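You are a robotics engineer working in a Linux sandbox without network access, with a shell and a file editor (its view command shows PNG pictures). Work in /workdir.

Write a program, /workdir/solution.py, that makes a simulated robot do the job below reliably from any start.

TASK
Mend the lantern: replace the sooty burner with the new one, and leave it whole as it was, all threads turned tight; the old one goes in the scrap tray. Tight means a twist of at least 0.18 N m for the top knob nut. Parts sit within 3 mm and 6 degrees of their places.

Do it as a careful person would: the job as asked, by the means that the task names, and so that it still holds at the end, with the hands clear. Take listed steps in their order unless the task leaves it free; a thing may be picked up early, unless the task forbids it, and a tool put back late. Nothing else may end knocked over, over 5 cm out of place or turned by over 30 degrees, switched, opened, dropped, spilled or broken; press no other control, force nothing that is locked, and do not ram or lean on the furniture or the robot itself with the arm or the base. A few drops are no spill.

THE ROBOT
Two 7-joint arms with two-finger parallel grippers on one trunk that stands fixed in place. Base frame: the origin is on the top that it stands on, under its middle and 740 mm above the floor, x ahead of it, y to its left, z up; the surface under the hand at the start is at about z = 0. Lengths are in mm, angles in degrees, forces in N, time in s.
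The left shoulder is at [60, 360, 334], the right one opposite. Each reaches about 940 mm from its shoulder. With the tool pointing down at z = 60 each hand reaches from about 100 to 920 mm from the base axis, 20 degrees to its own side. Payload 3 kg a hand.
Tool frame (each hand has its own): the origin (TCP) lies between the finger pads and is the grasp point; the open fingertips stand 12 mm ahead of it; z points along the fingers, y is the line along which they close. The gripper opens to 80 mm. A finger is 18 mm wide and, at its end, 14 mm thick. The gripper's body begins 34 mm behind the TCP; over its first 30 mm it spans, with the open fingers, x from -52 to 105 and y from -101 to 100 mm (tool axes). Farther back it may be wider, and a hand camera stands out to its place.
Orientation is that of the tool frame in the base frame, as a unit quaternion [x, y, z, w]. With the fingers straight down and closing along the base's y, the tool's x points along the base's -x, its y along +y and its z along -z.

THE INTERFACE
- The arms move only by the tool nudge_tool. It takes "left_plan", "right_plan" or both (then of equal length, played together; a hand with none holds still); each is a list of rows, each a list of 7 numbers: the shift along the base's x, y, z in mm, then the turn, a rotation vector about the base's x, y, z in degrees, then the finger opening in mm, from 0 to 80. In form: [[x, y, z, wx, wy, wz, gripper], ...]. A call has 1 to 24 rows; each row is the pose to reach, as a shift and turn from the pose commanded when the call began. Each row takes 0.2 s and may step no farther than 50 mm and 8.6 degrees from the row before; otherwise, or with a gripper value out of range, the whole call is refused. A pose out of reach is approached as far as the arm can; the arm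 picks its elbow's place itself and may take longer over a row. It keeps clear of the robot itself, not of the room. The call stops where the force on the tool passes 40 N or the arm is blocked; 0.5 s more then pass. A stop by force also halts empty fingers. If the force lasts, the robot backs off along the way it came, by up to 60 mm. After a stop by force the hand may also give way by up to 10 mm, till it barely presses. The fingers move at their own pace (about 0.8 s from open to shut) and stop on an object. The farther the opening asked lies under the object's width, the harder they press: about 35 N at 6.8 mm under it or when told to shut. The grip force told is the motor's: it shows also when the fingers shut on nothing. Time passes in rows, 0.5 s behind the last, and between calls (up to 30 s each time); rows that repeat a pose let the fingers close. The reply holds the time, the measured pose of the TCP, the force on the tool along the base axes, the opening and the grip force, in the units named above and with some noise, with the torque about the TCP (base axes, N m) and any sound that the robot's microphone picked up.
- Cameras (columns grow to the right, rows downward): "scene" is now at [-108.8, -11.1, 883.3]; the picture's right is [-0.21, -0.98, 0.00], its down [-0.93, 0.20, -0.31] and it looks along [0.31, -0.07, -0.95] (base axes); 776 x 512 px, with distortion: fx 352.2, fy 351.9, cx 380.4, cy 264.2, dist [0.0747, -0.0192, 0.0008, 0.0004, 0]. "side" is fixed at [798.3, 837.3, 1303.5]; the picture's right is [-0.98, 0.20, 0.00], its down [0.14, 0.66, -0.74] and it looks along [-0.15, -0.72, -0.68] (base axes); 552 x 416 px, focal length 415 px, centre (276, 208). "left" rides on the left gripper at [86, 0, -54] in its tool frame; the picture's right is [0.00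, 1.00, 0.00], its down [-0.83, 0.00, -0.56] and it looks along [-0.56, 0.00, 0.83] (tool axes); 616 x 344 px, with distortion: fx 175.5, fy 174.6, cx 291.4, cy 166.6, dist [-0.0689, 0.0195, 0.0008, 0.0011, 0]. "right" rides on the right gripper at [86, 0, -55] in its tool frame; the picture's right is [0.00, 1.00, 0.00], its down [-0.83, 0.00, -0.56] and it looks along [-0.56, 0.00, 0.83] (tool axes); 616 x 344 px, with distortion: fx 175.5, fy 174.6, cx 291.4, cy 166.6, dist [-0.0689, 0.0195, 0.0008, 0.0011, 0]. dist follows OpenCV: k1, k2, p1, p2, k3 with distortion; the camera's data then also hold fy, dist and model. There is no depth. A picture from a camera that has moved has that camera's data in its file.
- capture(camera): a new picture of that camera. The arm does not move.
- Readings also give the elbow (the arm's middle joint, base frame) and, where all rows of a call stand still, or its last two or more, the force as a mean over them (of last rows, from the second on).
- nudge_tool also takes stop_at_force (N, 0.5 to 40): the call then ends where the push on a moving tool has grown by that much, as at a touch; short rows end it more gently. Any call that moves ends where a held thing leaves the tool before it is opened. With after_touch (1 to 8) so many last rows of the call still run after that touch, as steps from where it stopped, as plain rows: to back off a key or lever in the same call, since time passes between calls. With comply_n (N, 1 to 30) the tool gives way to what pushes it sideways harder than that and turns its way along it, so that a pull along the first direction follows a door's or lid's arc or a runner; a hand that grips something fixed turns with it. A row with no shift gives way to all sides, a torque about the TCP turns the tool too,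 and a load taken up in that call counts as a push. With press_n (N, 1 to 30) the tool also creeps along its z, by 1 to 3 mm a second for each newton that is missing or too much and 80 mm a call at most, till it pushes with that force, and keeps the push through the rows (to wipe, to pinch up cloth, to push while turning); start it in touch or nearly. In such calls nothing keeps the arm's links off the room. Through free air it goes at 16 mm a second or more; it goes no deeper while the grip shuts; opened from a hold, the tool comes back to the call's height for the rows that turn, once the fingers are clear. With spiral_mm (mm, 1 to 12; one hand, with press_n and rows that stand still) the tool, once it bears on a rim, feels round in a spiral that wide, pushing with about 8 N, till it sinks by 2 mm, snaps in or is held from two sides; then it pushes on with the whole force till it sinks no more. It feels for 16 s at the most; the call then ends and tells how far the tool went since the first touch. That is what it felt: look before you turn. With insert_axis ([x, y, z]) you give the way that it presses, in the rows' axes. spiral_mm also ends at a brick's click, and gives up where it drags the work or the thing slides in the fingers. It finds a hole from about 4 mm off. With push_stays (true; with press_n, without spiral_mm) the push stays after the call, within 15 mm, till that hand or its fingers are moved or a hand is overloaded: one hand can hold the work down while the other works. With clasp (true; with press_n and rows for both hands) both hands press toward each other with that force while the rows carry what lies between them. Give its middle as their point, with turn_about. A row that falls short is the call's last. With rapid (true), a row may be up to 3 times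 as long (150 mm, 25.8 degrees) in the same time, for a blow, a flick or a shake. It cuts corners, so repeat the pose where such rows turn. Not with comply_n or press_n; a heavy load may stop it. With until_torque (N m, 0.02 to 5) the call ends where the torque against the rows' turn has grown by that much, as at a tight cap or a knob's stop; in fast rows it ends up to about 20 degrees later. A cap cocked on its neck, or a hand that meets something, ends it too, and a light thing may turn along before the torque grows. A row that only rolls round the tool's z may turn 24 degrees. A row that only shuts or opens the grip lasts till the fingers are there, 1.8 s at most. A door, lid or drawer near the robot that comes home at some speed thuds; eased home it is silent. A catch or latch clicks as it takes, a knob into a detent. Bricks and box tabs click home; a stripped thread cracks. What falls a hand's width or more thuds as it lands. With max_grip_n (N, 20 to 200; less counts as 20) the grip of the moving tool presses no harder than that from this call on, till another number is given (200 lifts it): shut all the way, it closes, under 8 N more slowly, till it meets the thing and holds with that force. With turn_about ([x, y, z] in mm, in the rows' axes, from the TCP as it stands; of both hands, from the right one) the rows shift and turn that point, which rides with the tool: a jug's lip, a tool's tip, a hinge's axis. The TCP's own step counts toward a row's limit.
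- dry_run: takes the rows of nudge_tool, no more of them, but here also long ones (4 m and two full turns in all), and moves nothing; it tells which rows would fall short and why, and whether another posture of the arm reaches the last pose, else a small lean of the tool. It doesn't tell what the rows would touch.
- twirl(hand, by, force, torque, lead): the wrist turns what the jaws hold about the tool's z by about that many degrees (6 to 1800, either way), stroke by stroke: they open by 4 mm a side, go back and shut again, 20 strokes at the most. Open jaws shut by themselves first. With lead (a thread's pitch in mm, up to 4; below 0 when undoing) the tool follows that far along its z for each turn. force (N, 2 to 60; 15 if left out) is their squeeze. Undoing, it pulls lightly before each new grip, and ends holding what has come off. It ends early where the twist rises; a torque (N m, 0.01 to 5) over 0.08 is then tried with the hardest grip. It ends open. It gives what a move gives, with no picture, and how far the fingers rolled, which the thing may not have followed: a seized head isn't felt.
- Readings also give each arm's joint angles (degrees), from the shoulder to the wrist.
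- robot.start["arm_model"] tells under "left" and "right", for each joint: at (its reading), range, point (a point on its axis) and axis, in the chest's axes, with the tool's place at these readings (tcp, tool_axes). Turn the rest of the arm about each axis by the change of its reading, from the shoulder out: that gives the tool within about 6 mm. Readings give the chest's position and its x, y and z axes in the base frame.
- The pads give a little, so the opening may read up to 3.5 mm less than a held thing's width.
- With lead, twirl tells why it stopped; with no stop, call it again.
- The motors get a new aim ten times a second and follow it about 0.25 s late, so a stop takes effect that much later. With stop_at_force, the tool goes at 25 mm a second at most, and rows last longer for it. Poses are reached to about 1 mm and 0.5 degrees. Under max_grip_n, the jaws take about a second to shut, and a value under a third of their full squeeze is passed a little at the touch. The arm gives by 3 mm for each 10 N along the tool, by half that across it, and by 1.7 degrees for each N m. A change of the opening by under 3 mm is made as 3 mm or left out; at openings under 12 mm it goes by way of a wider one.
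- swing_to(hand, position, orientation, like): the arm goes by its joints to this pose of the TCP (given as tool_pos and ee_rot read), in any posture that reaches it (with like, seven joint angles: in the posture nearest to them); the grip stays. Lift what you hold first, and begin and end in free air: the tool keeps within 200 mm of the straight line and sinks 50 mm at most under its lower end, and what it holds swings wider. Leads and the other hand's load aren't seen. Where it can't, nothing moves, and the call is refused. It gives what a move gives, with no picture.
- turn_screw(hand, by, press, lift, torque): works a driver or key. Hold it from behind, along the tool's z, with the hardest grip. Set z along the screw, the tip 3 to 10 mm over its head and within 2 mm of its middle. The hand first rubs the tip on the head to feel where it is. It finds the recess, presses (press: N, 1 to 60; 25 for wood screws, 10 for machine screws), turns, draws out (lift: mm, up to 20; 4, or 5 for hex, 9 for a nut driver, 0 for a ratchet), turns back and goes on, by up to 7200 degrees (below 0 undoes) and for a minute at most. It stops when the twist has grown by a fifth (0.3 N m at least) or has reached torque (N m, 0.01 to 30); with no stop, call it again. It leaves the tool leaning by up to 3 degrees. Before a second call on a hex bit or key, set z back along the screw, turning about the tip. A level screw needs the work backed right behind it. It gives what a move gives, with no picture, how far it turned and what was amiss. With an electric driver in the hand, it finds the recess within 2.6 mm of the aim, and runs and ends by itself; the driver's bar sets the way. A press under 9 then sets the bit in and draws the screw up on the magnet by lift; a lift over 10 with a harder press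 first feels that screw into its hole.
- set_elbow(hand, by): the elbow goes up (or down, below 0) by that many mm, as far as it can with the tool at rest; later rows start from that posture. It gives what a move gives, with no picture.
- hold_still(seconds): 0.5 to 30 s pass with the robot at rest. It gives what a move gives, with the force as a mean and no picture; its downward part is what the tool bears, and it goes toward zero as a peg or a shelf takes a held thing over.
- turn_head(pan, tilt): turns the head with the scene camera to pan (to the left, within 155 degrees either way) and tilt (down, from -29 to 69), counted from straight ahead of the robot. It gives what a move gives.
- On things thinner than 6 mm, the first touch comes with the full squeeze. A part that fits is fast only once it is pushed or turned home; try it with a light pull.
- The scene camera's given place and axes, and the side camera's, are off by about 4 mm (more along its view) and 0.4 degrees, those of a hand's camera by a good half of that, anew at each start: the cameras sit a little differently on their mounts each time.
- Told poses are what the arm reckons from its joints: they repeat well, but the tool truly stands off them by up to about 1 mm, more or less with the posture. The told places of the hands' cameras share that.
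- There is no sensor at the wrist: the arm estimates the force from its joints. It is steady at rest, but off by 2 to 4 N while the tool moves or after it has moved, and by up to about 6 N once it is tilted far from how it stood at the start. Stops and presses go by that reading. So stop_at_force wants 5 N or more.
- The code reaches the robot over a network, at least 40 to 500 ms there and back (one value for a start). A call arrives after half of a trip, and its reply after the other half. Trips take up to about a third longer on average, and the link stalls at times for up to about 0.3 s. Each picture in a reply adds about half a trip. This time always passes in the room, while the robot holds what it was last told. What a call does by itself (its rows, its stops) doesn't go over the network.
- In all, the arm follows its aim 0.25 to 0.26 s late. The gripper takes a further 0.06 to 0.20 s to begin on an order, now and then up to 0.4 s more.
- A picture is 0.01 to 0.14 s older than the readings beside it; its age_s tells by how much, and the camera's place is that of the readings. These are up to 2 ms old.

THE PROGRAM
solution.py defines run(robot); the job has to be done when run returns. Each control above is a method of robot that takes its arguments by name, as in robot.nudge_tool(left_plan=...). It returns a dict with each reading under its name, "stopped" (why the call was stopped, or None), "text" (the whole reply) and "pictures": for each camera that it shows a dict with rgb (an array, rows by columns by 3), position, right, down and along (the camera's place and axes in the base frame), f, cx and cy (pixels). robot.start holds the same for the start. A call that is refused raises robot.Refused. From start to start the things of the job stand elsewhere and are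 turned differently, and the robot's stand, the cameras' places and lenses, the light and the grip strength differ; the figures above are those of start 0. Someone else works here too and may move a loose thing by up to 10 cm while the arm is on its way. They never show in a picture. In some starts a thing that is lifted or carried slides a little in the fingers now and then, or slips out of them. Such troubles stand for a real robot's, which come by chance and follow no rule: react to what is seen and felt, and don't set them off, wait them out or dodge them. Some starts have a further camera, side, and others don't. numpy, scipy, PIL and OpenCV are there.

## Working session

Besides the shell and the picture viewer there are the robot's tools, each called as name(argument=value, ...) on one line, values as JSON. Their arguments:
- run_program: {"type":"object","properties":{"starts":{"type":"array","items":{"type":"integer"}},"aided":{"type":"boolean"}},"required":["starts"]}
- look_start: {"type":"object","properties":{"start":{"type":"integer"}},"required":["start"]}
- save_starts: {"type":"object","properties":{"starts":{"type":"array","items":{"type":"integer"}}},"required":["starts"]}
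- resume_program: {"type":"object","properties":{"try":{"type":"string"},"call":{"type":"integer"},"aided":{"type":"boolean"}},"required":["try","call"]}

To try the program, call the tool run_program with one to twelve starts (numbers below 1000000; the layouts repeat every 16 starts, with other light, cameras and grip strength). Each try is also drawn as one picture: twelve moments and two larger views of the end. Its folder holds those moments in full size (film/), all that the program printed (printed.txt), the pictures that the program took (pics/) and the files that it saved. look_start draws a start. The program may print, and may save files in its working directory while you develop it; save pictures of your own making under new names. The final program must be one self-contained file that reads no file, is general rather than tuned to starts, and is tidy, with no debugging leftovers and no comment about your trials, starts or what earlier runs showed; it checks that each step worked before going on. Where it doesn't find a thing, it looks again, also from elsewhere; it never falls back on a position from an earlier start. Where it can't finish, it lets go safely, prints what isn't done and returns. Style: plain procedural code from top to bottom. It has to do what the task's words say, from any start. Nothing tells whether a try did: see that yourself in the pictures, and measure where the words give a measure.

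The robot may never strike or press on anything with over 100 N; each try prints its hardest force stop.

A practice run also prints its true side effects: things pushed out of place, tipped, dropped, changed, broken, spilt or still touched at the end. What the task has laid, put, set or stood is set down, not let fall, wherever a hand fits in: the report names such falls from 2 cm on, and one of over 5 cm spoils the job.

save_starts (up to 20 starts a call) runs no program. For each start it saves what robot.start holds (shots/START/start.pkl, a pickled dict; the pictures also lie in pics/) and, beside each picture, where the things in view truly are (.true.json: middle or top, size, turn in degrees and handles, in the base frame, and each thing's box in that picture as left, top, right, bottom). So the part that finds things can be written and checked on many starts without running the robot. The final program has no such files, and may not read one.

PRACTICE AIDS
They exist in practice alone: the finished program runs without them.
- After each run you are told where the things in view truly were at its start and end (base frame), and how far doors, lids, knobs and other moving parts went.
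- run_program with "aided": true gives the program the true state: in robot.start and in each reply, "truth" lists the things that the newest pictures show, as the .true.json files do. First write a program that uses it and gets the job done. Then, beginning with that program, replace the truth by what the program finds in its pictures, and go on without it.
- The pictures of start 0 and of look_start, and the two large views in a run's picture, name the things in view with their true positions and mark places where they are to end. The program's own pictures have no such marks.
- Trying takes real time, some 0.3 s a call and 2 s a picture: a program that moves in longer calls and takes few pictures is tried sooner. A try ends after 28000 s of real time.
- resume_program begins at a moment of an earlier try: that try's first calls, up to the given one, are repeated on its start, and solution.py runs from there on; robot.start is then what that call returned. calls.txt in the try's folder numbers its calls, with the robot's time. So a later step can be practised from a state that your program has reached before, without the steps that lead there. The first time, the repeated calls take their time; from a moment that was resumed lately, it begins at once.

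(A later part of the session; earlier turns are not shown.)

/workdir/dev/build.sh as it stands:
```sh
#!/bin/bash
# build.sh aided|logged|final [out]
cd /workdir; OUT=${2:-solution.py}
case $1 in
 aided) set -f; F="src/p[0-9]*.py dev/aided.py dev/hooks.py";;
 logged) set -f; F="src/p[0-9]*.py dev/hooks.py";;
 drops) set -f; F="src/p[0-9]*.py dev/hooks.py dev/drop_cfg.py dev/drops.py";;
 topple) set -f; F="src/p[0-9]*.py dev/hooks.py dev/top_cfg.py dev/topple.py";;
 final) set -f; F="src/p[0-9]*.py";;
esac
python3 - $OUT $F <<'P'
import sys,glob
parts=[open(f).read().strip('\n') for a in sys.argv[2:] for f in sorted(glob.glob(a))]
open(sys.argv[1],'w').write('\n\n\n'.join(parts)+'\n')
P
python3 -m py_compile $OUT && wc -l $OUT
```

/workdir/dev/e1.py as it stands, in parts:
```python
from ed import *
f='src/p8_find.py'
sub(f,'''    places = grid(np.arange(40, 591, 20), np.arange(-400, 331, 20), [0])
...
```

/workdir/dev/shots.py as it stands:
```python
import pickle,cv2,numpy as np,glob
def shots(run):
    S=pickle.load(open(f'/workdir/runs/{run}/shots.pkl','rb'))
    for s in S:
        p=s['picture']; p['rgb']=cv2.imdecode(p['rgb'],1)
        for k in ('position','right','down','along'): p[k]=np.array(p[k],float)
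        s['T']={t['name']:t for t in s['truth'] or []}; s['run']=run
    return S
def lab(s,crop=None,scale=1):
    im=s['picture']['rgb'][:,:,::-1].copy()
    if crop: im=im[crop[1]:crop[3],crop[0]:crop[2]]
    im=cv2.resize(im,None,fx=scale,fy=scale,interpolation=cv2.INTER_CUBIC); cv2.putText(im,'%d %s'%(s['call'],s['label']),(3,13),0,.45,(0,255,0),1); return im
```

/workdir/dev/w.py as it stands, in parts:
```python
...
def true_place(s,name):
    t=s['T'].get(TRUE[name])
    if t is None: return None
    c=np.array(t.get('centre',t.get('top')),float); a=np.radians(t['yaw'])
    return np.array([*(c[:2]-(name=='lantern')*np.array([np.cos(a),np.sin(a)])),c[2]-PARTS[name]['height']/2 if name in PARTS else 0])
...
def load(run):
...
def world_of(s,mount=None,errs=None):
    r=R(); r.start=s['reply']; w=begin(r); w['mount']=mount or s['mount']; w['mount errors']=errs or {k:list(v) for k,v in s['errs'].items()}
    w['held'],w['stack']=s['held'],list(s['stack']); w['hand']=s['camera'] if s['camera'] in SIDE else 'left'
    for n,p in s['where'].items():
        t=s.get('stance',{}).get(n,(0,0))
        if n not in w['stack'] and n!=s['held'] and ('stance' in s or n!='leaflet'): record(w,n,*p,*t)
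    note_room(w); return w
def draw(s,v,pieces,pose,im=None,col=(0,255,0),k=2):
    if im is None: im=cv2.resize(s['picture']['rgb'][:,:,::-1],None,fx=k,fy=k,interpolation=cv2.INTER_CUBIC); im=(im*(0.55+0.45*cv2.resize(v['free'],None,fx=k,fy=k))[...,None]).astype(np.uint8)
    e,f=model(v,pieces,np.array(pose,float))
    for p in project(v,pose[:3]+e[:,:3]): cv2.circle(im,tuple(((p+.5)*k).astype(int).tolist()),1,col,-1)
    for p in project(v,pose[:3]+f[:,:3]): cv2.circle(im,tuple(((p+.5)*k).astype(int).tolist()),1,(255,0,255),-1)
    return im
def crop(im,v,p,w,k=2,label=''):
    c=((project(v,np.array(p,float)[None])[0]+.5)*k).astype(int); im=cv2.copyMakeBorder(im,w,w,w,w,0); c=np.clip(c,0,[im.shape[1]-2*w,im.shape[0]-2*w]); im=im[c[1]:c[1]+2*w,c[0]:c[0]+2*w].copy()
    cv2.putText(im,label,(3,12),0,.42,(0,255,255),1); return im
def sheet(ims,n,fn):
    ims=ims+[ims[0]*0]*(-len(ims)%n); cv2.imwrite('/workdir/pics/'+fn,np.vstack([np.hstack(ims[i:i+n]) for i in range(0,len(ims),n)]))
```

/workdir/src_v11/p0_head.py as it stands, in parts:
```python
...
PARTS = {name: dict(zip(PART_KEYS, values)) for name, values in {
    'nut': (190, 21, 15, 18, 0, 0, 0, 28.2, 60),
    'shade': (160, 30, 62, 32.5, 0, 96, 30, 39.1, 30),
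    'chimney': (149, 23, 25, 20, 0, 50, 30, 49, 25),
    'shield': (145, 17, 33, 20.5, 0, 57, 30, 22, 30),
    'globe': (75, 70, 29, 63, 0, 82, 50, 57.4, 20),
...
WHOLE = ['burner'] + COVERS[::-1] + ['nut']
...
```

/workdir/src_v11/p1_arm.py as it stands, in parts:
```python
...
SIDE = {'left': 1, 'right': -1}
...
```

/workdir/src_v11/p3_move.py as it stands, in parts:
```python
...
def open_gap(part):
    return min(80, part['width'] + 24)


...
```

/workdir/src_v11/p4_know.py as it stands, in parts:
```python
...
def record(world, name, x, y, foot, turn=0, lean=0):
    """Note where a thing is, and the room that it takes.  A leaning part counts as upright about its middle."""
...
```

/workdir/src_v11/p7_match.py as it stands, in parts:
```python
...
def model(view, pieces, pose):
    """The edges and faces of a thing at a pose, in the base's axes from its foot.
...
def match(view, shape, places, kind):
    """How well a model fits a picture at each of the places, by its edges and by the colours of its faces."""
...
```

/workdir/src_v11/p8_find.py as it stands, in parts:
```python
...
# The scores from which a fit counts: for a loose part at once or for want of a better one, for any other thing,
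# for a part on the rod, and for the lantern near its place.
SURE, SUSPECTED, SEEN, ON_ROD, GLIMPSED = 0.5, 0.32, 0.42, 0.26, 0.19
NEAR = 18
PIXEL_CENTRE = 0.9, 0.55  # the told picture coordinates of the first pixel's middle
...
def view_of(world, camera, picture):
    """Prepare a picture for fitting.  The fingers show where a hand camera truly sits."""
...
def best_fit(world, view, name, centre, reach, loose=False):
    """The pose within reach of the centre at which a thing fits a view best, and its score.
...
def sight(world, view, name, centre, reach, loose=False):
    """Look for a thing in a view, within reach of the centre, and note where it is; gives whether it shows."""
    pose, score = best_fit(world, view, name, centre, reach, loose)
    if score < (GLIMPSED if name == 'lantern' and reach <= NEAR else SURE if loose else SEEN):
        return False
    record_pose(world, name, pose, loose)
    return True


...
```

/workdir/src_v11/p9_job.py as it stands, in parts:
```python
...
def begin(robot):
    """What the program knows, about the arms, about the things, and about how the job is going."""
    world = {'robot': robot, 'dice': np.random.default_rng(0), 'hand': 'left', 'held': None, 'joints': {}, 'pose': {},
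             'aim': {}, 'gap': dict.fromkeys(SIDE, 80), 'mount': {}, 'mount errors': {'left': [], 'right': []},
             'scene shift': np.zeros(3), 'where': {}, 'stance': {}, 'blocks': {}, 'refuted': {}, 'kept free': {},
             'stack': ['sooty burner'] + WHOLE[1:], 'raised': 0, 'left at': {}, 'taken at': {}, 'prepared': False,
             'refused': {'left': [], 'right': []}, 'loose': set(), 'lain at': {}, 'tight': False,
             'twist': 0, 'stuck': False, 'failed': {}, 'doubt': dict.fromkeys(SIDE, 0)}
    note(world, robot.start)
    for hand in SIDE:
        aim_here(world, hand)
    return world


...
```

```bash
cd /workdir; cat dev/w.py; echo ----; cat dev/t7.py; echo ----; cat src/p7_match.py; echo ----; cat src/p4_know.py
```

```text
"""rebuild world + views from the shots of a logged run"""
import sys,glob,pickle,os,time
sys.path.insert(0,'/workdir/dev')
from shots import *
for f in sorted(glob.glob('/workdir/src/p*.py')): exec(open(f).read())
np.set_printoptions(precision=1,suppress=True,linewidth=200)
TRUE={'nut':'top knob nut','shade':'lantern shade','chimney':'slotted chimney','shield':'heat shield','globe':'lantern globe','mantle':'gauze mantle','sooty burner':'sooty burner','burner':'burner','lantern':'hire lantern tank','tray':'scrap tray','leaflet':'lantern leaflet','stand':'spare part stand'}
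def true_place(s,name):
    t=s['T'].get(TRUE[name])
    if t is None: return None
    c=np.array(t.get('centre',t.get('top')),float); a=np.radians(t['yaw'])
    return np.array([*(c[:2]-(name=='lantern')*np.array([np.cos(a),np.sin(a)])),c[2]-PARTS[name]['height']/2 if name in PARTS else 0])
class R: pass
CACHE={}
def load(run):
    S=shots(run); fn='/tmp/mount_%s.pkl'%run
    if os.path.exists(fn): mount,errs=pickle.load(open(fn,'rb'))
    else:
        mount,errs={}, {'left':[],'right':[]}
        for s in S:
            h=s['camera']
            if h in SIDE and h not in mount:
                p=s['picture']; tcp,axes=tool({'reply':s['reply']},h); mount[h]=((p['position']-tcp)@axes,axes.T@np.column_stack([p[k] for k in ('right','down','along')]))
        for s in S:
            if s['camera'] in SIDE and s['held'] is None and len(errs[s['camera']])<7: view_of(world_of(s,mount,errs),s['camera'],s['picture'])
        pickle.dump((mount,errs),open(fn,'wb'))
    for s in S: s['mount'],s['errs']=mount,errs
    return S
def world_of(s,mount=None,errs=None):
    r=R(); r.start=s['reply']; w=begin(r); w['mount']=mount or s['mount']; w['mount errors']=errs or {k:list(v) for k,v in s['errs'].items()}
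    w['held'],w['stack']=s['held'],list(s['stack']); w['hand']=s['camera'] if s['camera'] in SIDE else 'left'
    for n,p in s['where'].items():
        t=s.get('stance',{}).get(n,(0,0))
        if n not in w['stack'] and n!=s['held'] and ('stance' in s or n!='leaflet'): record(w,n,*p,*t)
    note_room(w); return w
def draw(s,v,pieces,pose,im=None,col=(0,255,0),k=2):
    if im is None: im=cv2.resize(s['picture']['rgb'][:,:,::-1],None,fx=k,fy=k,interpolation=cv2.INTER_CUBIC); im=(im*(0.55+0.45*cv2.resize(v['free'],None,fx=k,fy=k))[...,None]).astype(np.uint8)
    e,f=model(v,pieces,np.array(pose,float))
    for p in project(v,pose[:3]+e[:,:3]): cv2.circle(im,tuple(((p+.5)*k).astype(int).tolist()),1,col,-1)
    for p in project(v,pose[:3]+f[:,:3]): cv2.circle(im,tuple(((p+.5)*k).astype(int).tolist()),1,(255,0,255),-1)
    return im
def crop(im,v,p,w,k=2,label=''):
    c=((project(v,np.array(p,float)[None])[0]+.5)*k).astype(int); im=cv2.copyMakeBorder(im,w,w,w,w,0); c=np.clip(c,0,[im.shape[1]-2*w,im.shape[0]-2*w]); im=im[c[1]:c[1]+2*w,c[0]:c[0]+2*w].copy()
    cv2.putText(im,label,(3,12),0,.42,(0,255,255),1); return im
def sheet(ims,n,fn):
    ims=ims+[ims[0]*0]*(-len(ims)%n); cv2.imwrite('/workdir/pics/'+fn,np.vstack([np.hstack(ims[i:i+n]) for i in range(0,len(ims),n)]))
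----
# replay every empty-handed NEAR look of logged runs
from w import *
import w as W, collections
SC=[0]; _spot=W.spot
def sp(*a,**k):
    r=_spot(*a,**k); SC[0]=r[1]; return r
W.spot=sp
D=collections.defaultdict(list)
for run in sorted(r.split('/')[-1] for p in sys.argv[1:] for r in glob.glob('../runs/%s_*'%p) if os.path.exists(r+'/shots.pkl')):
    for s in load(run):
        op=s['label'].split(' ',1)
        if s['camera'] not in SIDE or s['held'] or op[0] not in('take','park','unscrew','finish'): continue
        n='lantern' if op[0] in('unscrew','finish') or op[1] in s['stack'] else op[1]
        p=true_place(s,n)
        if p is None or n not in s['where'] or np.linalg.norm(p[:2]-s['where'][n][:2])>10: continue
        if 'stance' not in s: s['where']={k:v for k,v in s['where'].items() if k in('lantern',n)}
        w=world_of(s); keep=W.mount_error; W.mount_error=lambda v,g:np.median(s['errs'][s['camera']],0); v=view_of(w,s['camera'],s['picture']); W.mount_error=keep
        ok=sight(w,v,n,w['where'][n],NEAR); D[(s['stack'][-1]+' on ' if n=='lantern' else '')+n].append([np.linalg.norm((w['where'][n]-p)[:2]) if ok else 99,SC[0]])
for n,v in D.items(): v=np.array(v); print('%-24s n%2d err 50/90/max'%(n,len(v)),np.percentile(v[:,0],[50,90,100]),'min score %.2f'%v[:,1].min())
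----
# ---------------------------------------------------------------- how the things look

# Round things as profiles from the foot up and inward: radius, height, and how clearly that corner shows as a rim.
PROFILES = {
    'nut': [(3, 0.1, 1), (8.4, 0.1, 0.5), (8.4, 8, 0), (13.85, 9.1, 1), (13.85, 20, 0.25), (12.7, 20.85, 1)],
    'shade': [(62.2, 2.5, 1), (19.5, 15, 1), (19.5, 30, 1), (3.5, 30, 1)],
    'chimney': [(21.5, 1, 1), (25, 1, 0.5), (24.5, 23, 1), (3.2, 23, 1)],
    'shield': [(33, 3, 1), (11.2, 6, 0), (11.2, 17, 0.5), (3.5, 17, 1)],
    'globe': [(26.3, 0, 0.7), (28.75, 0, 0.3), (28.75, 70, 1)],
    'mantle': [(10, 0, 0.5), (14, 6, 0.5), (14, 30, 1), (10, 36, 0.5), (3.5, 36, 1)],
    'burner': [(3.3, 0, 1), (16.5, 0, 0.5), (16.5, 14, 1), (11.2, 14, 0), (11.2, 23.5, 0.5), (3.3, 24, 1)],
    'lantern': [(48, 0, 0), (55.2, 30, 1), (48, 50, 0), (33, 68, 0), (35, 81, 1), (30, 81, 1), (30, 75, 0),
                (3, 75, 0), (3, ROD_TOP, 0.5)]}
PROFILES['sooty burner'] = PROFILES['burner']
# Colours as ranges of blueness, redness and brightness, counted from the wood's.
BRASS, BLUE = ((-3, -0.3), (-0.4, 0.45), (-1.5, 2)), ((0.42, 2), (-2, -0.38), (-1.5, 1))
CREAM, WHITE = ((0.1, 0.4), (-0.4, -0.12), (0, 1.2)), ((0.2, 0.5), (-0.45, -0.17), (0.15, 1.5))
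METAL, SOOT = ((0.12, 0.55), (-0.55, 0.05), (-1.3, 2)), ((0.1, 0.55), (-0.55, -0.1), (-2.5, -0.35))
WOOD, GREY = ((-0.2, 0.25), (-0.2, 0.2), (-0.9, 0.6)), ((0.2, 0.7), (-0.7, -0.17), (-1.5, 0.15))
YELLOW = ((-0.1, 0.25), (-0.35, -0.1), (0.1, 1.2))
# Rings on their upper faces: radius, height, colour.
FACES = {
    'nut': [(4, 21, BRASS), (10, 21, BRASS)],
    'shade': [(38, 9, CREAM), (54, 4, CREAM), (15, 30, BLUE)],
    'chimney': [(10, 23, METAL), (20, 23, METAL)],
    'shield': [(18, 5, METAL), (28, 4, METAL)],
    'globe': [(15, 0, WOOD)],
    'mantle': [(7.5, 36, WHITE)],
    'burner': [(7.5, 24, BRASS), (13, 14, BRASS)],
    'sooty burner': [(7.5, 24, SOOT), (13, 14, SOOT)],
    'lantern': [(49, 48, BLUE)]}
# The colours that give the silhouette of a part that may have fallen over.
MASKS = {'nut': ((-3, -0.5), *BRASS[1:]), 'burner': ((-3, -0.5), *BRASS[1:]), 'mantle': WHITE, 'chimney': METAL,
         'sooty burner': ((0.17, 0.34), (-0.32, -0.1), SOOT[2])}
# Flat things by the corners of a face, and its colour.
PANELS = {
    'tray': ([(-69, -54, 30), (69, -54, 30), (69, 54, 30), (-69, 54, 30)], GREY),
    'stand': ([(-50, -50, 9), (50, -50, 9), (50, 50, 9), (-50, 50, 9)], YELLOW),
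    'leaflet': ([(-210, -97, 2), (210, -97, 2), (210, 55, 265), (-210, 55, 265)], WHITE)}


def ring(radius, z, count):
    angles = np.arange(count) * 2 * np.pi / count
    return np.column_stack([radius * np.cos(angles), radius * np.sin(angles), np.full(count, z)])


def in_sight(points, camera, discs):
    """Whether the camera sees the points past discs (radius, height) around the z axis."""
    share = (discs[:, 1] - points[:, 2:]) / (camera[2] - points[:, 2:] + 1e-6)
    hits = points[:, None, :2] + share[..., None] * (camera - points)[:, None, :2]
    return ~((share > 0.002) & (np.linalg.norm(hits, axis=2) < discs[:, 0] - 0.3)).any(1)


def round_model(pieces, camera):
    """What a camera sees of round things (name, height) on one axis.

    Gives points on the edges with their directions and weights, and points on the faces with their colours.
    """
    edges, faces, discs = [], [], [(0, 0)]
    for name, foot in pieces:
        profile = np.array(PROFILES[name], float) + [0, foot, 0]
        for radius, z, weight in profile:
            points = ring(radius, z, 12 + 2 * int(radius / 2.5))
            edges.append(np.column_stack([points, np.cross(points, [0, 0, 1 / radius]), [weight] * len(points)]))
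        for low, high in zip(profile, profile[1:]):
            discs += [] if name == 'globe' else [(low + share * (high - low))[:2] for share in (0, 0.12, 0.5, 1)]
            grazing = low[0] / (np.hypot(*camera[:2]) + 1e-6)
            if high[1] - low[1] > 8 and abs(high[0] - low[0]) < 1 and grazing < 0.8:
                for angle in np.arctan2(camera[1], camera[0]) + np.arccos(grazing) * np.array([1, -1]):
                    edges += [[low[0] * np.cos(angle), low[0] * np.sin(angle), z, 0, 0, 1, min(1, 0.3 / grazing)]
                              for z in np.arange(low[1] + 2, high[1], 4 if low[0] > 5 else 10)]
        if name != 'globe' or foot == 0:
            faces += [[*point, *np.ravel(colour)]
                      for radius, z, colour in FACES[name] for point in ring(radius, z + foot, 10)]
    edges, faces, discs = np.vstack(edges), np.reshape(faces, (-1, 9)), np.array(discs)
    through_foot = (np.hypot(*edges[:, :2].T) < 5) & (pieces[0][0] == 'chimney')
    return (edges[(in_sight(edges[:, :3], camera, discs) | through_foot) & (edges[:, 6] > 0)],
            faces[in_sight(faces[:, :3] + [0, 0, 1], camera, discs)])


def lying_globe_model(camera):
    """The globe on its side shows as two lines: their edge points, and points on, outside and between them."""
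    grazing = np.arctan2(camera[1], camera[0]) + np.arccos(27 / max(30, np.hypot(*camera[:2]))) * np.array([1, -1])
    angle, radius, z = grid(grazing, [26.5, 32.5, 20.5, 13, 5, 24, 29], np.linspace(4, 66, 9)).T
    points = np.column_stack([radius * np.cos(angle), radius * np.sin(angle), z])
    on_edge = np.isin(radius, [24, 29])
    return np.column_stack([points[on_edge], np.tile([0, 0, 1, 1], (on_edge.sum(), 1))]), points[~on_edge]


def panel_model(name):
    """The edge points and face points of a flat thing."""
    corners, colour = np.array(PANELS[name][0], float), PANELS[name][1]
    edges = [[*(a + share * (b - a)), *((b - a) / np.linalg.norm(b - a)), 1]
             for a, b in zip(corners, np.roll(corners, 1, 0)) for share in np.linspace(0.1, 0.9, 14)]
    shares = grid(*[np.linspace(0.12, 0.88, 5)] * 2)
    points = corners[0] + shares @ (corners[[1, 3]] - corners[0])
    return np.array(edges), np.column_stack([points, np.tile(np.ravel(colour), (len(points), 1))])


def pose_axes(pose):
    """The axes of a thing at a pose: x, y, z of its foot, its turn, and its lean toward that turn."""
    return Rotation.from_euler('ZY', pose[3:], degrees=True).as_matrix()


def silhouette(name, camera):
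    """Points across a camera's line of sight through a part, and whether each lies within its outline."""
    (radii, heights, _), middle = np.array(PROFILES[name]).T, np.array([0, 0, PARTS[name]['height'] / 2])
    size, across = np.hypot(radii.max(), middle[2]), np.linalg.svd([camera - middle])[2][1:]
    points = middle + grid(*[np.linspace(-1.45 * size, 1.45 * size, 29)] * 2) @ across
    rays = (camera - points) / np.linalg.norm(camera - middle)
    x, y, z = (points + np.linspace(-size, size, 31)[:, None, None] * rays).T
    return np.column_stack([points, (np.hypot(x, y) < np.interp(z, heights, radii, 0, 0)).any(1)])


def with_mask(view, name, close=False):
    """The view with a mask of the part's colour, which serves for a part on its side or seen from close by."""
    if name not in MASKS:
        return view
    mask = coloured(view['tones'], *np.array(MASKS[name]).T).astype(np.float32)
    return dict(view, mask=mask, leans=(0, 180) if close and name != 'chimney' else (45, 135))


def masked(view, lean):
    return 'mask' in view and view['leans'][0] <= lean <= view['leans'][1]


def model(view, pieces, pose):
    """The edges and faces of a thing at a pose, in the base's axes from its foot.

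    In a view with a mask of the thing's colour, its silhouette stands for the faces.
    """
    axes, name = pose_axes(pose), pieces[0][0]
    camera = (view['place'] - pose[:3]) @ axes
    edges, faces = panel_model(name) if name in PANELS else round_model(pieces, camera)
    if name == 'globe' and pose[4] > 45:
        edges, faces = lying_globe_model(camera)
    elif masked(view, pose[4]):
        faces = silhouette(name, camera)
    elif pose[4] > 135:
        foot = ring(0.6 * PARTS[name]['radius'], 0, 10)
        faces = np.column_stack([foot, np.tile(np.ravel(FACES[name][0][2]), (len(foot), 1))])
    return (np.column_stack([edges[:, :3] @ axes.T, edges[:, 3:6] @ axes.T, edges[:, 6]]),
            np.column_stack([faces[:, :3] @ axes.T, faces[:, 3:]]))


def outline(pieces, pose, margin=1.5):
    """Points that span a thing at a pose."""
    if pieces[0][0] in PANELS:
        points = PANELS[pieces[0][0]][0]
    else:
        points = np.vstack([ring(radius + margin, foot + z, 16)
                            for name, foot in pieces for radius, z, _ in PROFILES[name]])
    return pose[:3] + points @ pose_axes(pose).T


def coloured(tone, low, high):
    """Whether the tones lie in a colour's ranges, allowing for glints, which pale it."""
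    return ((tone > low) & (tone < high + (tone[..., 2:] > 0.6) * np.float32([0.4, 0, 0]))).all(-1)


def like_glass(tone):
    """How much the tones at the lying globe's points look like two dark lines on wood with a grey sheen between."""
    line, outside, inside = tone[:, :, 0], tone[:, :, 1], tone[:, :, 2:]
    dark = (np.minimum(outside, inside[:, :, 0]) - line)[..., 2] / 0.14
    sheen = (inside.mean((1, 2, 3)) - outside.mean(2).min(1))[:, 0] / 0.06
    wood = coloured(outside, *np.array(WOOD).T).mean(2).max(1)
    return dark.clip(0.1, 1).mean(2).min(1) * sheen.clip(0.2, 1) * wood


def match(view, shape, places, kind):
    """How well a model fits a picture at each of the places, by its edges and by the colours of its faces."""
    edges, faces = shape
    by_lines, by_silhouette = faces.shape[1] == 3, faces.shape[1] == 4
    kind = 'plain' if kind == 'sharp' and (by_lines or by_silhouette) else kind
    pixels = project(view, places[:, None] + edges[:, :3])
    middle = project(view, places.mean(0) + edges[None, :, :3])
    dx, dy = (project(view, places.mean(0) + edges[:, :3] + edges[:, 3:6]) - middle[0]).T
    across = np.column_stack([dy * dy - dx * dx, -2 * dx * dy]) / (dx * dx + dy * dy + 1e-9)[:, None]
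    weights = edges[:, 6] * (sample(view['free'], middle if kind == 'sharp' else pixels) > 0.99)
    fit = ((sample(view[kind], pixels) * across).sum(2) * weights).sum(1)
    fit /= np.sqrt(weights.sum(1) * edges[:, 6].sum() + 1)
    if kind == 'sharp' or len(faces) == 0:
        return fit
    pixels = project(view, places[:, None] + faces[:, :3])
    free = sample(view['free'], pixels) > 0.99
    if by_silhouette:
        mask, inside = sample(view['mask'], pixels), faces[:, 3]
        shared, either = (free * mask * inside).sum(1), (free * np.maximum(mask, inside)).sum(1)
        return (shared / (either + 0.3 * (~free * inside).sum(1))) ** 1.5 * (0.7 + 0.3 * fit)
    tone = sample(view['tones'], pixels)
    if by_lines:
        return np.sqrt(fit.clip(0)) * like_glass(tone.reshape(len(places), 2, 5, -1, 3)) * free.mean(1)
    right = coloured(tone, faces[:, 3::2], faces[:, 4::2])
    return fit * (0.35 + 0.65 * ((right & free).sum(1) + 0.5) / (free.sum(1) + 1))


def settle(view, pieces, pose, steps):
    """Refine a pose by steps in its place, turn and lean; gives the pose and its score."""
    pose = np.array(pose, float)
    places = pose[:3] + grid(np.arange(-6, 7), np.arange(-6, 7), [0]) * steps[:3]
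    pose[:3] = places[match(view, model(view, pieces, pose), places, 'sharp').argmax()]
    for scale in (1, 0.6, 0.35, 0.2) if any(steps[3:]) else (1,):
        options = []
        for turn in grid(*[[0, -step, step] if step else [0] for step in steps[3:]]) * scale:
            turned = pose + [0, 0, 0, *turn]
            fit = partial(match, view, model(view, pieces, turned), kind='sharp')
            turned[:3] = climb(fit, pose[:3], np.array(steps[:3]) * scale, 3 if any(steps[3:]) else 6)
            options.append((fit(turned[None, :3])[0], turned))
        pose = max(options, key=lambda option: option[0])[1]
    return pose, match(view, model(view, pieces, pose), pose[None, :3], 'plain')[0]


def spot(view, pieces, centre, reach, stances, free=(0, 0, 0), allowed=None):
    """The pose within reach of the centre at which a thing fits the picture best, and its score.

    stances are the heights, turns and leans to try, free the steps by which these may then change.
    allowed tells for places and a stance whether the thing can be there.
    """
    centre, found = np.array(centre[:2], float), []
    top = outline(pieces, np.array([*centre, *stances[0]]))[:, 2].max()
    step = np.clip(2 * np.linalg.norm(view['place'] - [*centre, top]) / view['f'], 1.2, 6)
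    cell = min(2 * reach, 20 * step)
    count = np.ceil(reach / cell - 0.5)
    shifts = grid(*[np.arange(-cell / 2, cell / 2 + step / 2, step)] * 2)
    for middle in centre + cell * grid(*[np.arange(-count, count + 1)] * 2):
        near = (middle + shifts)[np.linalg.norm(middle + shifts - centre, axis=1) <= reach]
        for stance in stances if len(near) else ():
            places = np.column_stack([near, np.full(len(near), stance[0])])
            places = places[allowed(places, stance)] if allowed else places
            if len(places):
                scores = match(view, model(view, pieces, np.array([*middle, *stance])), places, 'broad')
                found.append((scores.max(), [*places[scores.argmax(), :2], *stance]))
    found.sort(key=lambda option: -option[0])
    options = []
    for lean in {stance[2] for stance in stances}:
        poses = [pose for _, pose in found if pose[4] == lean]
        options += [settle(view, pieces, pose, [step / 2, step / 2, *free]) for pose in poses[:4]]
    return max(options, key=lambda option: option[1], default=(None, 0))
----
# ---------------------------------------------------------------- where things are

# The feet of the mast and of the arms, as blocks.
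FEET = np.array([[0, 0, 0, 35, 0, 55, 100], [20, 360, 0, 55, 35, 62, 140], [20, -360, 0, 55, 35, 62, 140]])


def pieces_of(world, name):
    """A thing as a list of names and heights.  The lantern's top part may have caught above its seat."""
    stack = world['stack'] if name == 'lantern' else []
    return [(name, 0)] + [(part, PARTS[part]['seat'] + world['raised'] * (part == stack[-1])) for part in stack]


def record(world, name, x, y, foot, turn=0, lean=0):
    """Note where a thing is, and the room that it takes.  A leaning part counts as upright about its middle."""
    world['where'][name], world['stance'][name] = np.array([x, y, foot], float), (turn, lean)
    if name == 'lantern':
        blocks = [[x, y, 0, 0, 0, 56, 62], [x, y, 0, 0, 0, 36, 81], [x, y, 0, 0, 0, 8, ROD_TOP]]
        for part, seat in pieces_of(world, name)[1:]:
            record(world, part, x, y, seat)
    elif name == 'leaflet':
        k, across = np.arange(8), np.radians(turn + 90)
        near, far = 19 * k - 88, np.maximum(56, 97 - 19 * k)
        blocks = np.column_stack(np.broadcast_arrays(
            x + (near + far) / 2 * np.cos(across), y + (near + far) / 2 * np.sin(across), turn,
            210, (far - near) / 2, 6, 33.5 * (k + 1)))
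    elif name == 'tray':
        blocks = [[x, y, turn, 68, 53, 2, 30]]
    elif name == 'stand':
        blocks = [[x, y, turn, 50, 50, 0, 13], [x, y, 0, 0, 0, 3, 21]]
    else:
        radius, half, slant = PARTS[name]['radius'], PARTS[name]['height'] / 2, abs(np.sin(np.radians(lean)))
        blocks = [[x, y, 0, 0, 0, np.hypot(radius, half * slant), foot + half + max(half, radius * slant)]]
    world['blocks'][name] = np.array(blocks, float)


def forget(world, name):
    """Note that a part has left its place."""
    world['blocks'].pop(name, None)
    world['stance'][name] = 0, 0
    if name in world['stack']:
        world['stack'].remove(name)
        world['raised'] = 0


def put_on(world, name, raised=0):
    world['stack'].append(name)
    world['raised'] = raised
    record(world, 'lantern', *world['where']['lantern'])


def fallen(world, name):
    return world['stance'].get(name, (0, 0))[1] > 45


def scrapped(world):
    """Whether the old burner is known to lie in the tray."""
    if 'sooty burner' in [*world['stack'], *world['loose']] or 'sooty burner' not in world['blocks']:
        return False
    return block_distances(world['where']['sooty burner'] - [0, 0, 99], world['blocks']['tray'])[0] < 0


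def left_end(world):
    """How far to the left the table reaches at least."""
    return max(442, world['where'].get('tray', [0, 0])[1] + 215)


def note_room(world):
    """Keep the arms off what stands on the far side of the table, and off the wall at its left end."""
    world['blocks']['room'] = np.array([[750, -750, 0, 300, 500, 0, 115], [1000, 0, 0, 300, 900, 0, 200],
                                        [672, left_end(world) + 500, 0, 500, 500, 0, 2000.]])
```

```bash
cd /workdir; cat src/p6_see.py; python3 - <<'E'
import cv2,numpy as np
F=['600/pics/264_left','600/pics/285_left','606/pics/284_right','606/pics/290_right','607/pics/285_left','602/pics/448_right']
T=[cv2.resize(cv2.imread('runs/042_start%s.png'%f)[130:290,210:380],None,fx=3,fy=3,interpolation=cv2.INTER_CUBIC) for f in F]
cv2.imwrite('sheets/bare.png',np.vstack([np.hstack(T[:3]),np.hstack(T[3:])]))
E
```

```text
# ---------------------------------------------------------------- pictures

# Where a finger's dark pad meets its white body, counted from the pad's face: pairs of ends.
PAD_EDGES = np.array([[[8.6, 9, 9.6], [8.6, 9, -2.9]], [[7.6, 9, -4.4], [-8.4, 9, -4.4]]])
# The corners of a finger's tip and of its slanting shank.
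FINGER_CORNERS = [[[x, y, z] for x in (-10, 9.5) for y in (0, 15) for z in (-5.5, 13)],
                  [[x, y, z] for x in (-10, 9.5) for y, z in ((8, -4), (16, -3), (29, -21), (29, -39), (7, -39))]]


def project(view, points):
    """The pixels (..., 2) at which points of the base frame appear; far outside for those behind the camera."""
    local = (np.asarray(points, np.float32) - view['place'].astype(np.float32)) @ view['axes'].astype(np.float32)
    depth = np.maximum(local[..., 2], 1e-3)
    x, y = np.clip(local[..., 0] / depth, -2.6, 2.6), np.clip(local[..., 1] / depth, -2.6, 2.6)
    k1, k2, p1, p2, k3 = view.get('dist', [0] * 5)
    square = x * x + y * y
    near = np.minimum(square, 5)
    scale = 1 + near * (k1 + near * (k2 + near * k3))
    right = x * scale + 2 * p1 * x * y + p2 * (square + 2 * x * x)
    down = y * scale + 2 * p2 * x * y + p1 * (square + 2 * y * y)
    return np.stack([view['cx'] + view['f'] * right, view['cy'] + view.get('fy', view['f']) * down], -1)


def sample(image, pixels):
    """The image's values at the pixels; zero outside."""
    rows = pixels.reshape(-1, pixels.shape[-2], 2).astype(np.float32)
    values = [cv2.remap(image, rows[i:i + 30000], None, cv2.INTER_LINEAR) for i in range(0, len(rows), 30000)]
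    return np.concatenate(values).reshape(pixels.shape[:-1] + image.shape[2:])


def grid(*axes):
    return np.stack(np.meshgrid(*axes, indexing='ij'), -1).reshape(-1, len(axes))


def climb(score, start, steps, rounds=7):
    """Raise the score from the start by trying ever finer steps in all its numbers; score takes a stack."""
    best = np.array(start, float)
    moves = grid(*[[-step, 0, step] if step else [0] for step in steps])
    for k in range(rounds):
        for _ in range(4):
            move = moves[np.argmax(score(best + moves * 0.6 ** k) - 1e-9 * np.abs(moves).sum(1))]
            best += move * 0.6 ** k
            if not move.any():
                break
    return best


def mount_error(view, gap):
    """How far a hand camera sits from its told place, in the tool's axes, as the fingers in its picture show."""
    grey = cv2.GaussianBlur(view['colour'].mean(2), (0, 0), 0.6)
    edges = np.linspace(PAD_EDGES[:, 0], PAD_EDGES[:, 1], 10).reshape(-1, 3) + [0, gap / 2, 0]
    outward = np.tile([[0, 0.8, 0], [0, 0.8, -0.4]], (10, 1))
    points = np.vstack([edges + outward, edges - outward])
    points = np.vstack([points, points * [1, -1, 1]])

    def contrast(errors):
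        values = sample(grey, project(view, view['tcp'] + (points - errors[:, None]) @ view['tool'].T))
        light, dark = values.reshape(len(errors), 2, 2, -1).transpose(2, 0, 1, 3)
        return ((light - dark) / (light + dark).mean(2, keepdims=True).clip(0.05)).mean((1, 2))

    errors = grid(*[np.arange(-9, 9.1, 1)] * 3)
    return climb(contrast, errors[contrast(errors).argmax()], [0.8] * 3)


def edge_maps(colour):
    """The direction in which the colour changes, as cosine and sine of twice its angle, weighted in three ways."""
    smooth = cv2.GaussianBlur(np.sqrt(colour + 0.05), (0, 0), 0.6)
    gx, gy = cv2.Scharr(smooth, -1, 1, 0) / 32, cv2.Scharr(smooth, -1, 0, 1) / 32
    doubled = np.dstack([(gx * gx - gy * gy).sum(2), (2 * gx * gy).sum(2)])
    strength = (gx * gx + gy * gy).sum(2, keepdims=True) + 0.02 ** 2
    return {'plain': doubled / strength, 'broad': cv2.GaussianBlur(doubled / strength, (0, 0), 1.2),
            'sharp': doubled / strength ** 0.75}


def tones(rgb):
    """Each pixel's blueness, redness and brightness as logarithms, counted from those of the table's wood."""
    red, green, blue = np.log(cv2.GaussianBlur(rgb.astype(np.float32), (0, 0), 0.8) + 2).transpose(2, 0, 1)
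    tone = np.dstack([blue - green, red - green, green])
    wood = (np.abs(tone[..., 0] + 0.42) < 0.22) & (np.abs(tone[..., 1] - 0.33) < 0.17)
    return tone - (np.median(tone[wood], 0) if wood.mean() > 0.02 else np.float32([-0.36, 0.33, np.median(green)]))


def blank_out(view, points):
    """Mark the part of the picture that a body with these corners hides."""
    cv2.fillConvexPoly(view['free'], cv2.convexHull(project(view, points).round().astype(np.int32)), 0)


def blank_gripper(view, gap):
    view['free'][int(view['cy'] + 0.77 * view['f']):] = 0
    for side in (1, -1):
        for corners in FINGER_CORNERS:
            blank_out(view, view['tcp'] + ((np.array(corners) + [0, gap / 2, 0]) * [1, side, 1]) @ view['tool'].T)


def blank_balls(view, centres, radii):
    around = ring(1, 0, 12) @ view['axes'].T
    for centre, radius in zip(centres, radii):
        if (centre - view['place']) @ view['axes'][:, 2] > radius + 20:
            blank_out(view, centre + radius * around)
```

View /workdir/sheets/bare.png

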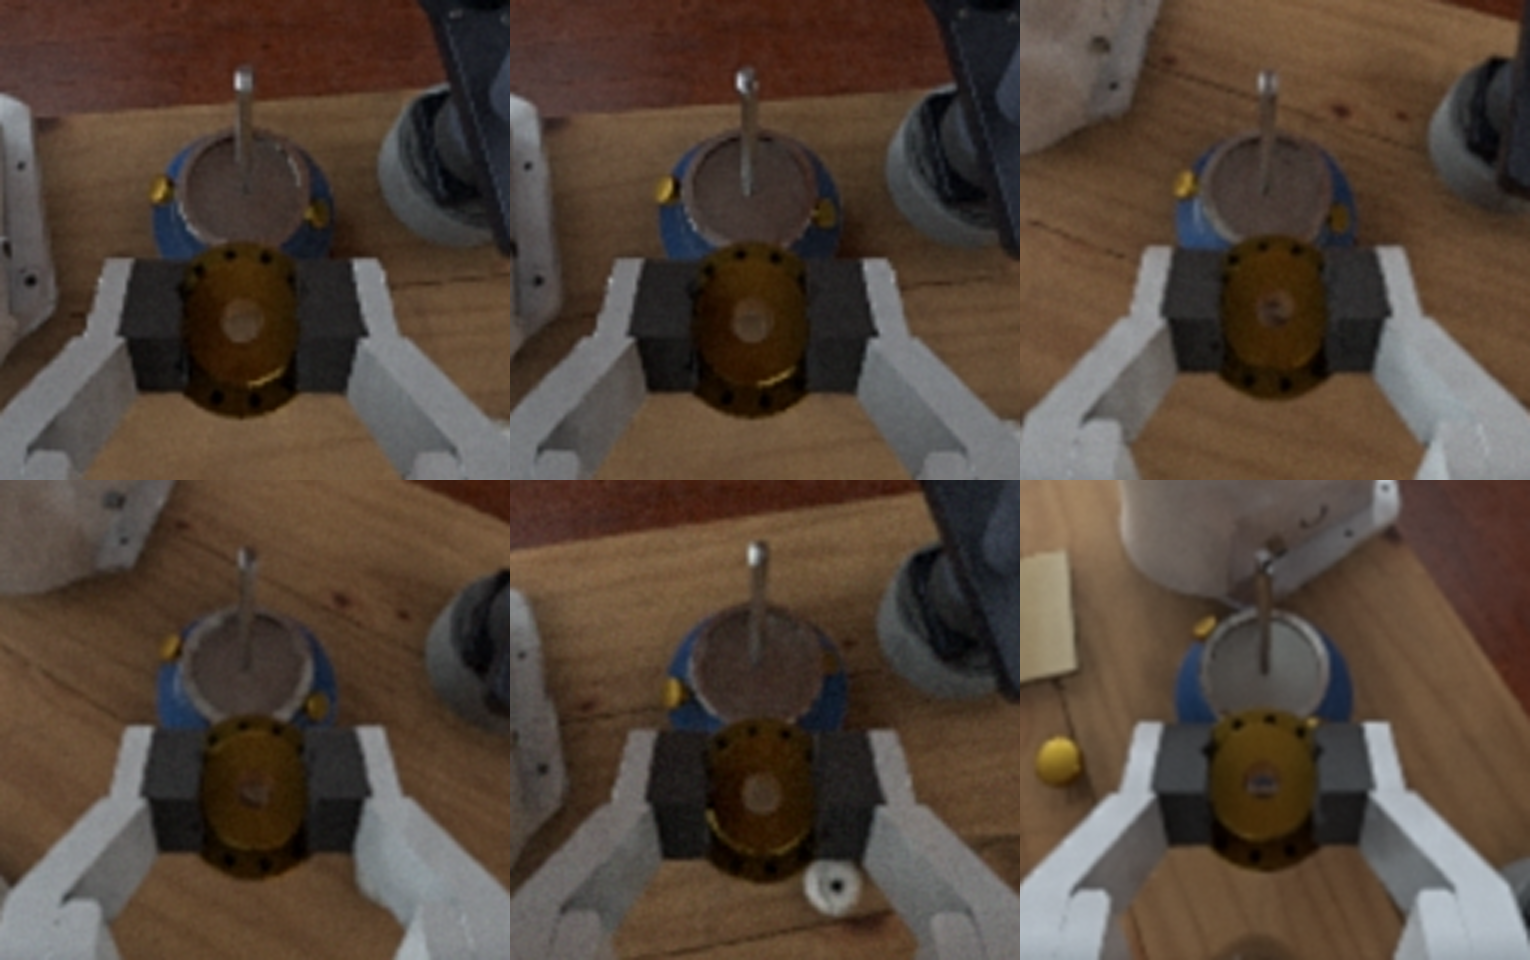

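```bash
cd /workdir/dev; cat > z1.py <<'E'
# rebuild views of unlogged runs
from w import *
import w as W, json
def pic(run,f):
    p=json.load(open('../runs/%s/pics/%s.json'%(run,f))); p={k:(np.array(v,float) if k in('position','right','down','along') else v) for k,v in p.items()}
    p['rgb']=cv2.imread('../runs/%s/pics/%s.png'%(run,f))[:,:,::-1].copy(); return p
ref=load('041_start548')
def world_for(run,hand,empty,gap):
    w=world_of(ref[1]); w['where'].clear(); w['blocks'].clear(); w['mount errors']={'left':[],'right':[]}; w['held']=None; w['hand']=hand
    w['reply']=dict(w['reply']); w['reply'][hand+'_finger_gap']=80
    view_of(w,hand,pic(run,'000_'+hand)); w['reply'][hand+'_finger_gap']=gap
    for e in empty: view_of(w,hand,pic(run,e+'_'+hand))
    return w
if __name__=='__main__':
  ims=[]
  for run,hand,empty,fs,at in (('600','left',['232','254'],['264','271','278','285'],(21,-146)),('606','right',['251','274'],['284','290'],(109,-140)),('607','left',['244','272'],['285'],(27,-141)),('602','right',['439'],['448'],(87,-202))):
    run='042_start'+run
    for f in fs:
        w=world_for(run,hand,empty,open_gap(PARTS['burner'])); w['held']='burner'; w['stack']=[]; w['reply'][hand+'_finger_gap']=20
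        record(w,'lantern',*at,0); p=pic(run,f+'_'+hand); v=view_of(w,hand,p)
        pose,sc=best_fit(w,v,'lantern',at,NEAR); e,fa=model(v,[('lantern',0)],pose)
        print(run,f,pose[:2],'score %.2f edges only %.2f'%(sc,match(v,(e,fa[:0]),pose[None,:3],'plain')[0]))
        ims.append(crop(draw({'picture':p},v,[('lantern',0)],pose,k=4),v,[*pose[:2],75],180,k=4,label=run[-3:]+' '+f))
  sheet(ims,4,'bare2.png')
E
OMP_NUM_THREADS=1 python3 z1.py
```

```text
042_start600 264 [  21.7 -145.9] score 0.22 edges only 0.46
042_start600 271 [  22.7 -146.2] score 0.18 edges only 0.43
042_start600 278 [  22.6 -145.8] score 0.23 edges only 0.47
042_start600 285 [  21.5 -145.4] score 0.24 edges only 0.49
042_start606 284 [ 105.8 -139.4] score 0.18 edges only 0.44
042_start606 290 [ 107.7 -138.8] score 0.20 edges only 0.49
042_start607 285 [  25.7 -142.5] score 0.29 edges only 0.47
042_start602 448 [  87.9 -202.1] score 0.32 edges only 0.52
```

View /workdir/pics/bare2.png

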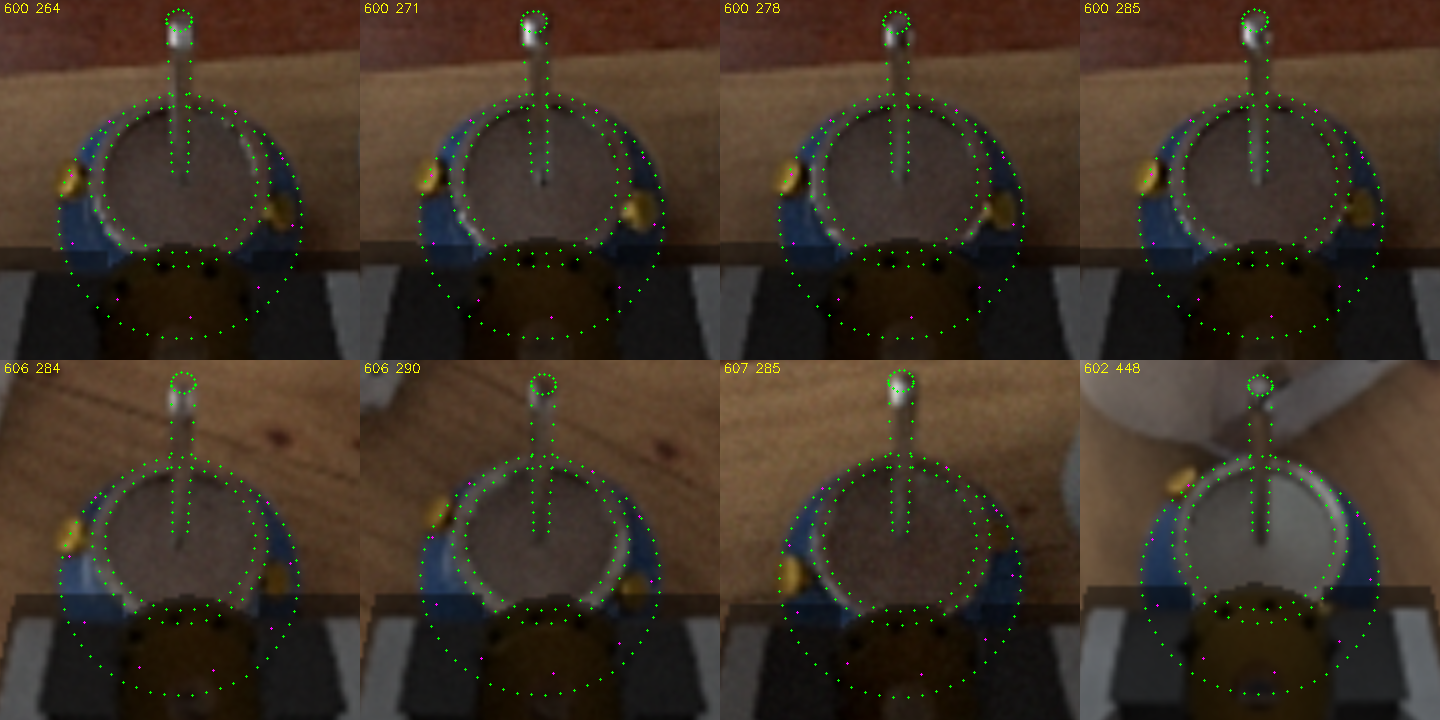

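```bash
cd /workdir/dev; nproc; cat > z2.py <<'E'
from w import *
import w as W, collections
from multiprocessing import Pool
def one(run):
    rng=np.random.default_rng(1); out=[]
    for s in load(run):
        if s['camera'] not in SIDE or not s['held'] or s['label'].split()[0] not in('thread','seat_nut','line_up'): continue
        p=true_place(s,'lantern')
        if p is None: p=np.array(s['where']['lantern'])
        w=world_of(s); v=view_of(w,s['camera'],s['picture'])
        if np.linalg.norm(v['tcp'][:2]-p[:2])>110 or v['tcp'][2]>300: continue
        t=best_fit(w,v,'lantern',p,NEAR)[1]; F=[]
        for k in range(8):
            a,r=rng.uniform(0,6.28),rng.uniform(22,100); c=p[:2]+r*np.array([np.cos(a),np.sin(a)]); pose,sc=best_fit(w,v,'lantern',c,NEAR)
            if np.linalg.norm(pose[:2]-p[:2])>5: F.append((sc,np.linalg.norm(pose[:2]-c)))
        out.append((s['held'],t,F))
    return out
runs=sorted(r.split('/')[-1] for p in sys.argv[1:] for r in glob.glob('../runs/%s_*'%p) if os.path.exists(r+'/shots.pkl'))
O=sum(Pool(4).map(one,runs),[])
for n in WHOLE:
    T=np.array([o[1] for o in O if o[0]==n]); F=np.array(sum([o[2] for o in O if o[0]==n],[])); G=F[F[:,1]<10,0]
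    print('%-8s n%d true min/10/50'%(n,len(T)),' '.join('%.2f'%x for x in np.percentile(T,[0,10,50])),'| false 50/90/99/max',' '.join('%.2f'%x for x in np.percentile(F[:,0],[50,90,99,100])),'| within 10 mm: n%d of %d, >.19 %d >.15 %d'%(len(G),len(F),(G>.19).sum(),(G>.15).sum()))
E
time OMP_NUM_THREADS=1 python3 z2.py 039 040 041
```

```text
2
burner   n36 true min/10/50 0.20 0.22 0.30 | false 50/90/99/max 0.04 0.06 0.09 0.10 | within 10 mm: n25 of 252, >.19 0 >.15 0
mantle   n35 true min/10/50 0.49 0.52 0.55 | false 50/90/99/max 0.05 0.14 0.22 0.33 | within 10 mm: n11 of 260, >.19 0 >.15 0
globe    n37 true min/10/50 0.26 0.30 0.35 | false 50/90/99/max 0.03 0.06 0.23 0.31 | within 10 mm: n24 of 254, >.19 0 >.15 0
shield   n36 true min/10/50 0.38 0.45 0.57 | false 50/90/99/max 0.04 0.06 0.29 0.34 | within 10 mm: n24 of 233, >.19 0 >.15 0
chimney  n35 true min/10/50 0.54 0.58 0.63 | false 50/90/99/max 0.05 0.09 0.12 0.13 | within 10 mm: n9 of 241, >.19 0 >.15 0
shade    n35 true min/10/50 0.33 0.38 0.42 | false 50/90/99/max 0.07 0.16 0.23 0.29 | within 10 mm: n8 of 232, >.19 0 >.15 0
nut      n36 true min/10/50 0.18 0.67 0.71 | false 50/90/99/max 0.07 0.13 0.27 0.29 | within 10 mm: n18 of 273, >.19 0 >.15 0
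real	1m43.304s
user	3m16.341s
sys	0m4.294s
```

```bash
cd /workdir; python3 - <<'E'
f='src/p8_find.py'; s=open(f).read()
a="""# for a part on the rod, and for the lantern near its place.
SURE, SUSPECTED, SEEN, ON_ROD, GLIMPSED = 0.5, 0.32, 0.42, 0.26, 0.19
"""
b="""# for a part on the rod, and for the lantern near its place, with parts on it or bare.
SURE, SUSPECTED, SEEN, ON_ROD, GLIMPSED, BARE = 0.5, 0.32, 0.42, 0.26, 0.19, 0.14
"""
assert s.count(a)==1; s=s.replace(a,b)
a="""    if score < (GLIMPSED if name == 'lantern' and reach <= NEAR else SURE if loose else SEEN):
        return False
"""
b="""    least = SURE if loose else SEEN
    if name == 'lantern' and reach <= NEAR:
        least = GLIMPSED if world['stack'] else BARE
    if score < least:
        return False
"""
assert s.count(a)==1; s=s.replace(a,b); open(f,'w').write(s)
E
grep -n "BARE\b" src/*.py | cut -c1-110; grep -n "'tight'" src/*.py | cut -c1-140
sed -i "s/ 'lain at': {}, 'tight': False,/ 'lain at': {},/" src/p9_job.py; grep -n "'tight'" src/*.py dev/hooks.py dev/mock.py | cut -c1-140
dev/build.sh logged
```

```text
src/p8_find.py:5:SURE, SUSPECTED, SEEN, ON_ROD, GLIMPSED, BARE = 0.5, 0.32, 0.42, 0.26, 0.19, 0.14
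src/p8_find.py:163:        least = GLIMPSED if world['stack'] else BARE
src/p3_move.py:69:    low = min(path[:, 2].max() - 5, TRAVEL_HEIGHT - 5 if world['tight'] else LOW_HEIGHT)
src/p3_move.py:198:            world['tight'], path = wary or way[1] < 0, way[2]
src/p9_job.py:598:             'refused': {'left': [], 'right': []}, 'loose': set(), 'lain at': {}, 'tight': False,
src/p3_move.py:69:    low = min(path[:, 2].max() - 5, TRAVEL_HEIGHT - 5 if world['tight'] else LOW_HEIGHT)
src/p3_move.py:198:            world['tight'], path = wary or way[1] < 0, way[2]
2140 solution.py
```

```bash
cd /workdir; cp src_v11/p9_job.py src/p9_job.py; diff -r -x __pycache__ src src_v11; dev/build.sh logged
```

```text
diff -r -x __pycache__ src/p8_find.py src_v11/p8_find.py
4,5c4,5
< # for a part on the rod, and for the lantern near its place, with parts on it or bare.
< SURE, SUSPECTED, SEEN, ON_ROD, GLIMPSED, BARE = 0.5, 0.32, 0.42, 0.26, 0.19, 0.14
---
> # for a part on the rod, and for the lantern near its place.
> SURE, SUSPECTED, SEEN, ON_ROD, GLIMPSED = 0.5, 0.32, 0.42, 0.26, 0.19
161,164c161
<     least = SURE if loose else SEEN
<     if name == 'lantern' and reach <= NEAR:
<         least = GLIMPSED if world['stack'] else BARE
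<     if score < least:
---
>     if score < (GLIMPSED if name == 'lantern' and reach <= NEAR else SURE if loose else SEEN):
2140 solution.py
```

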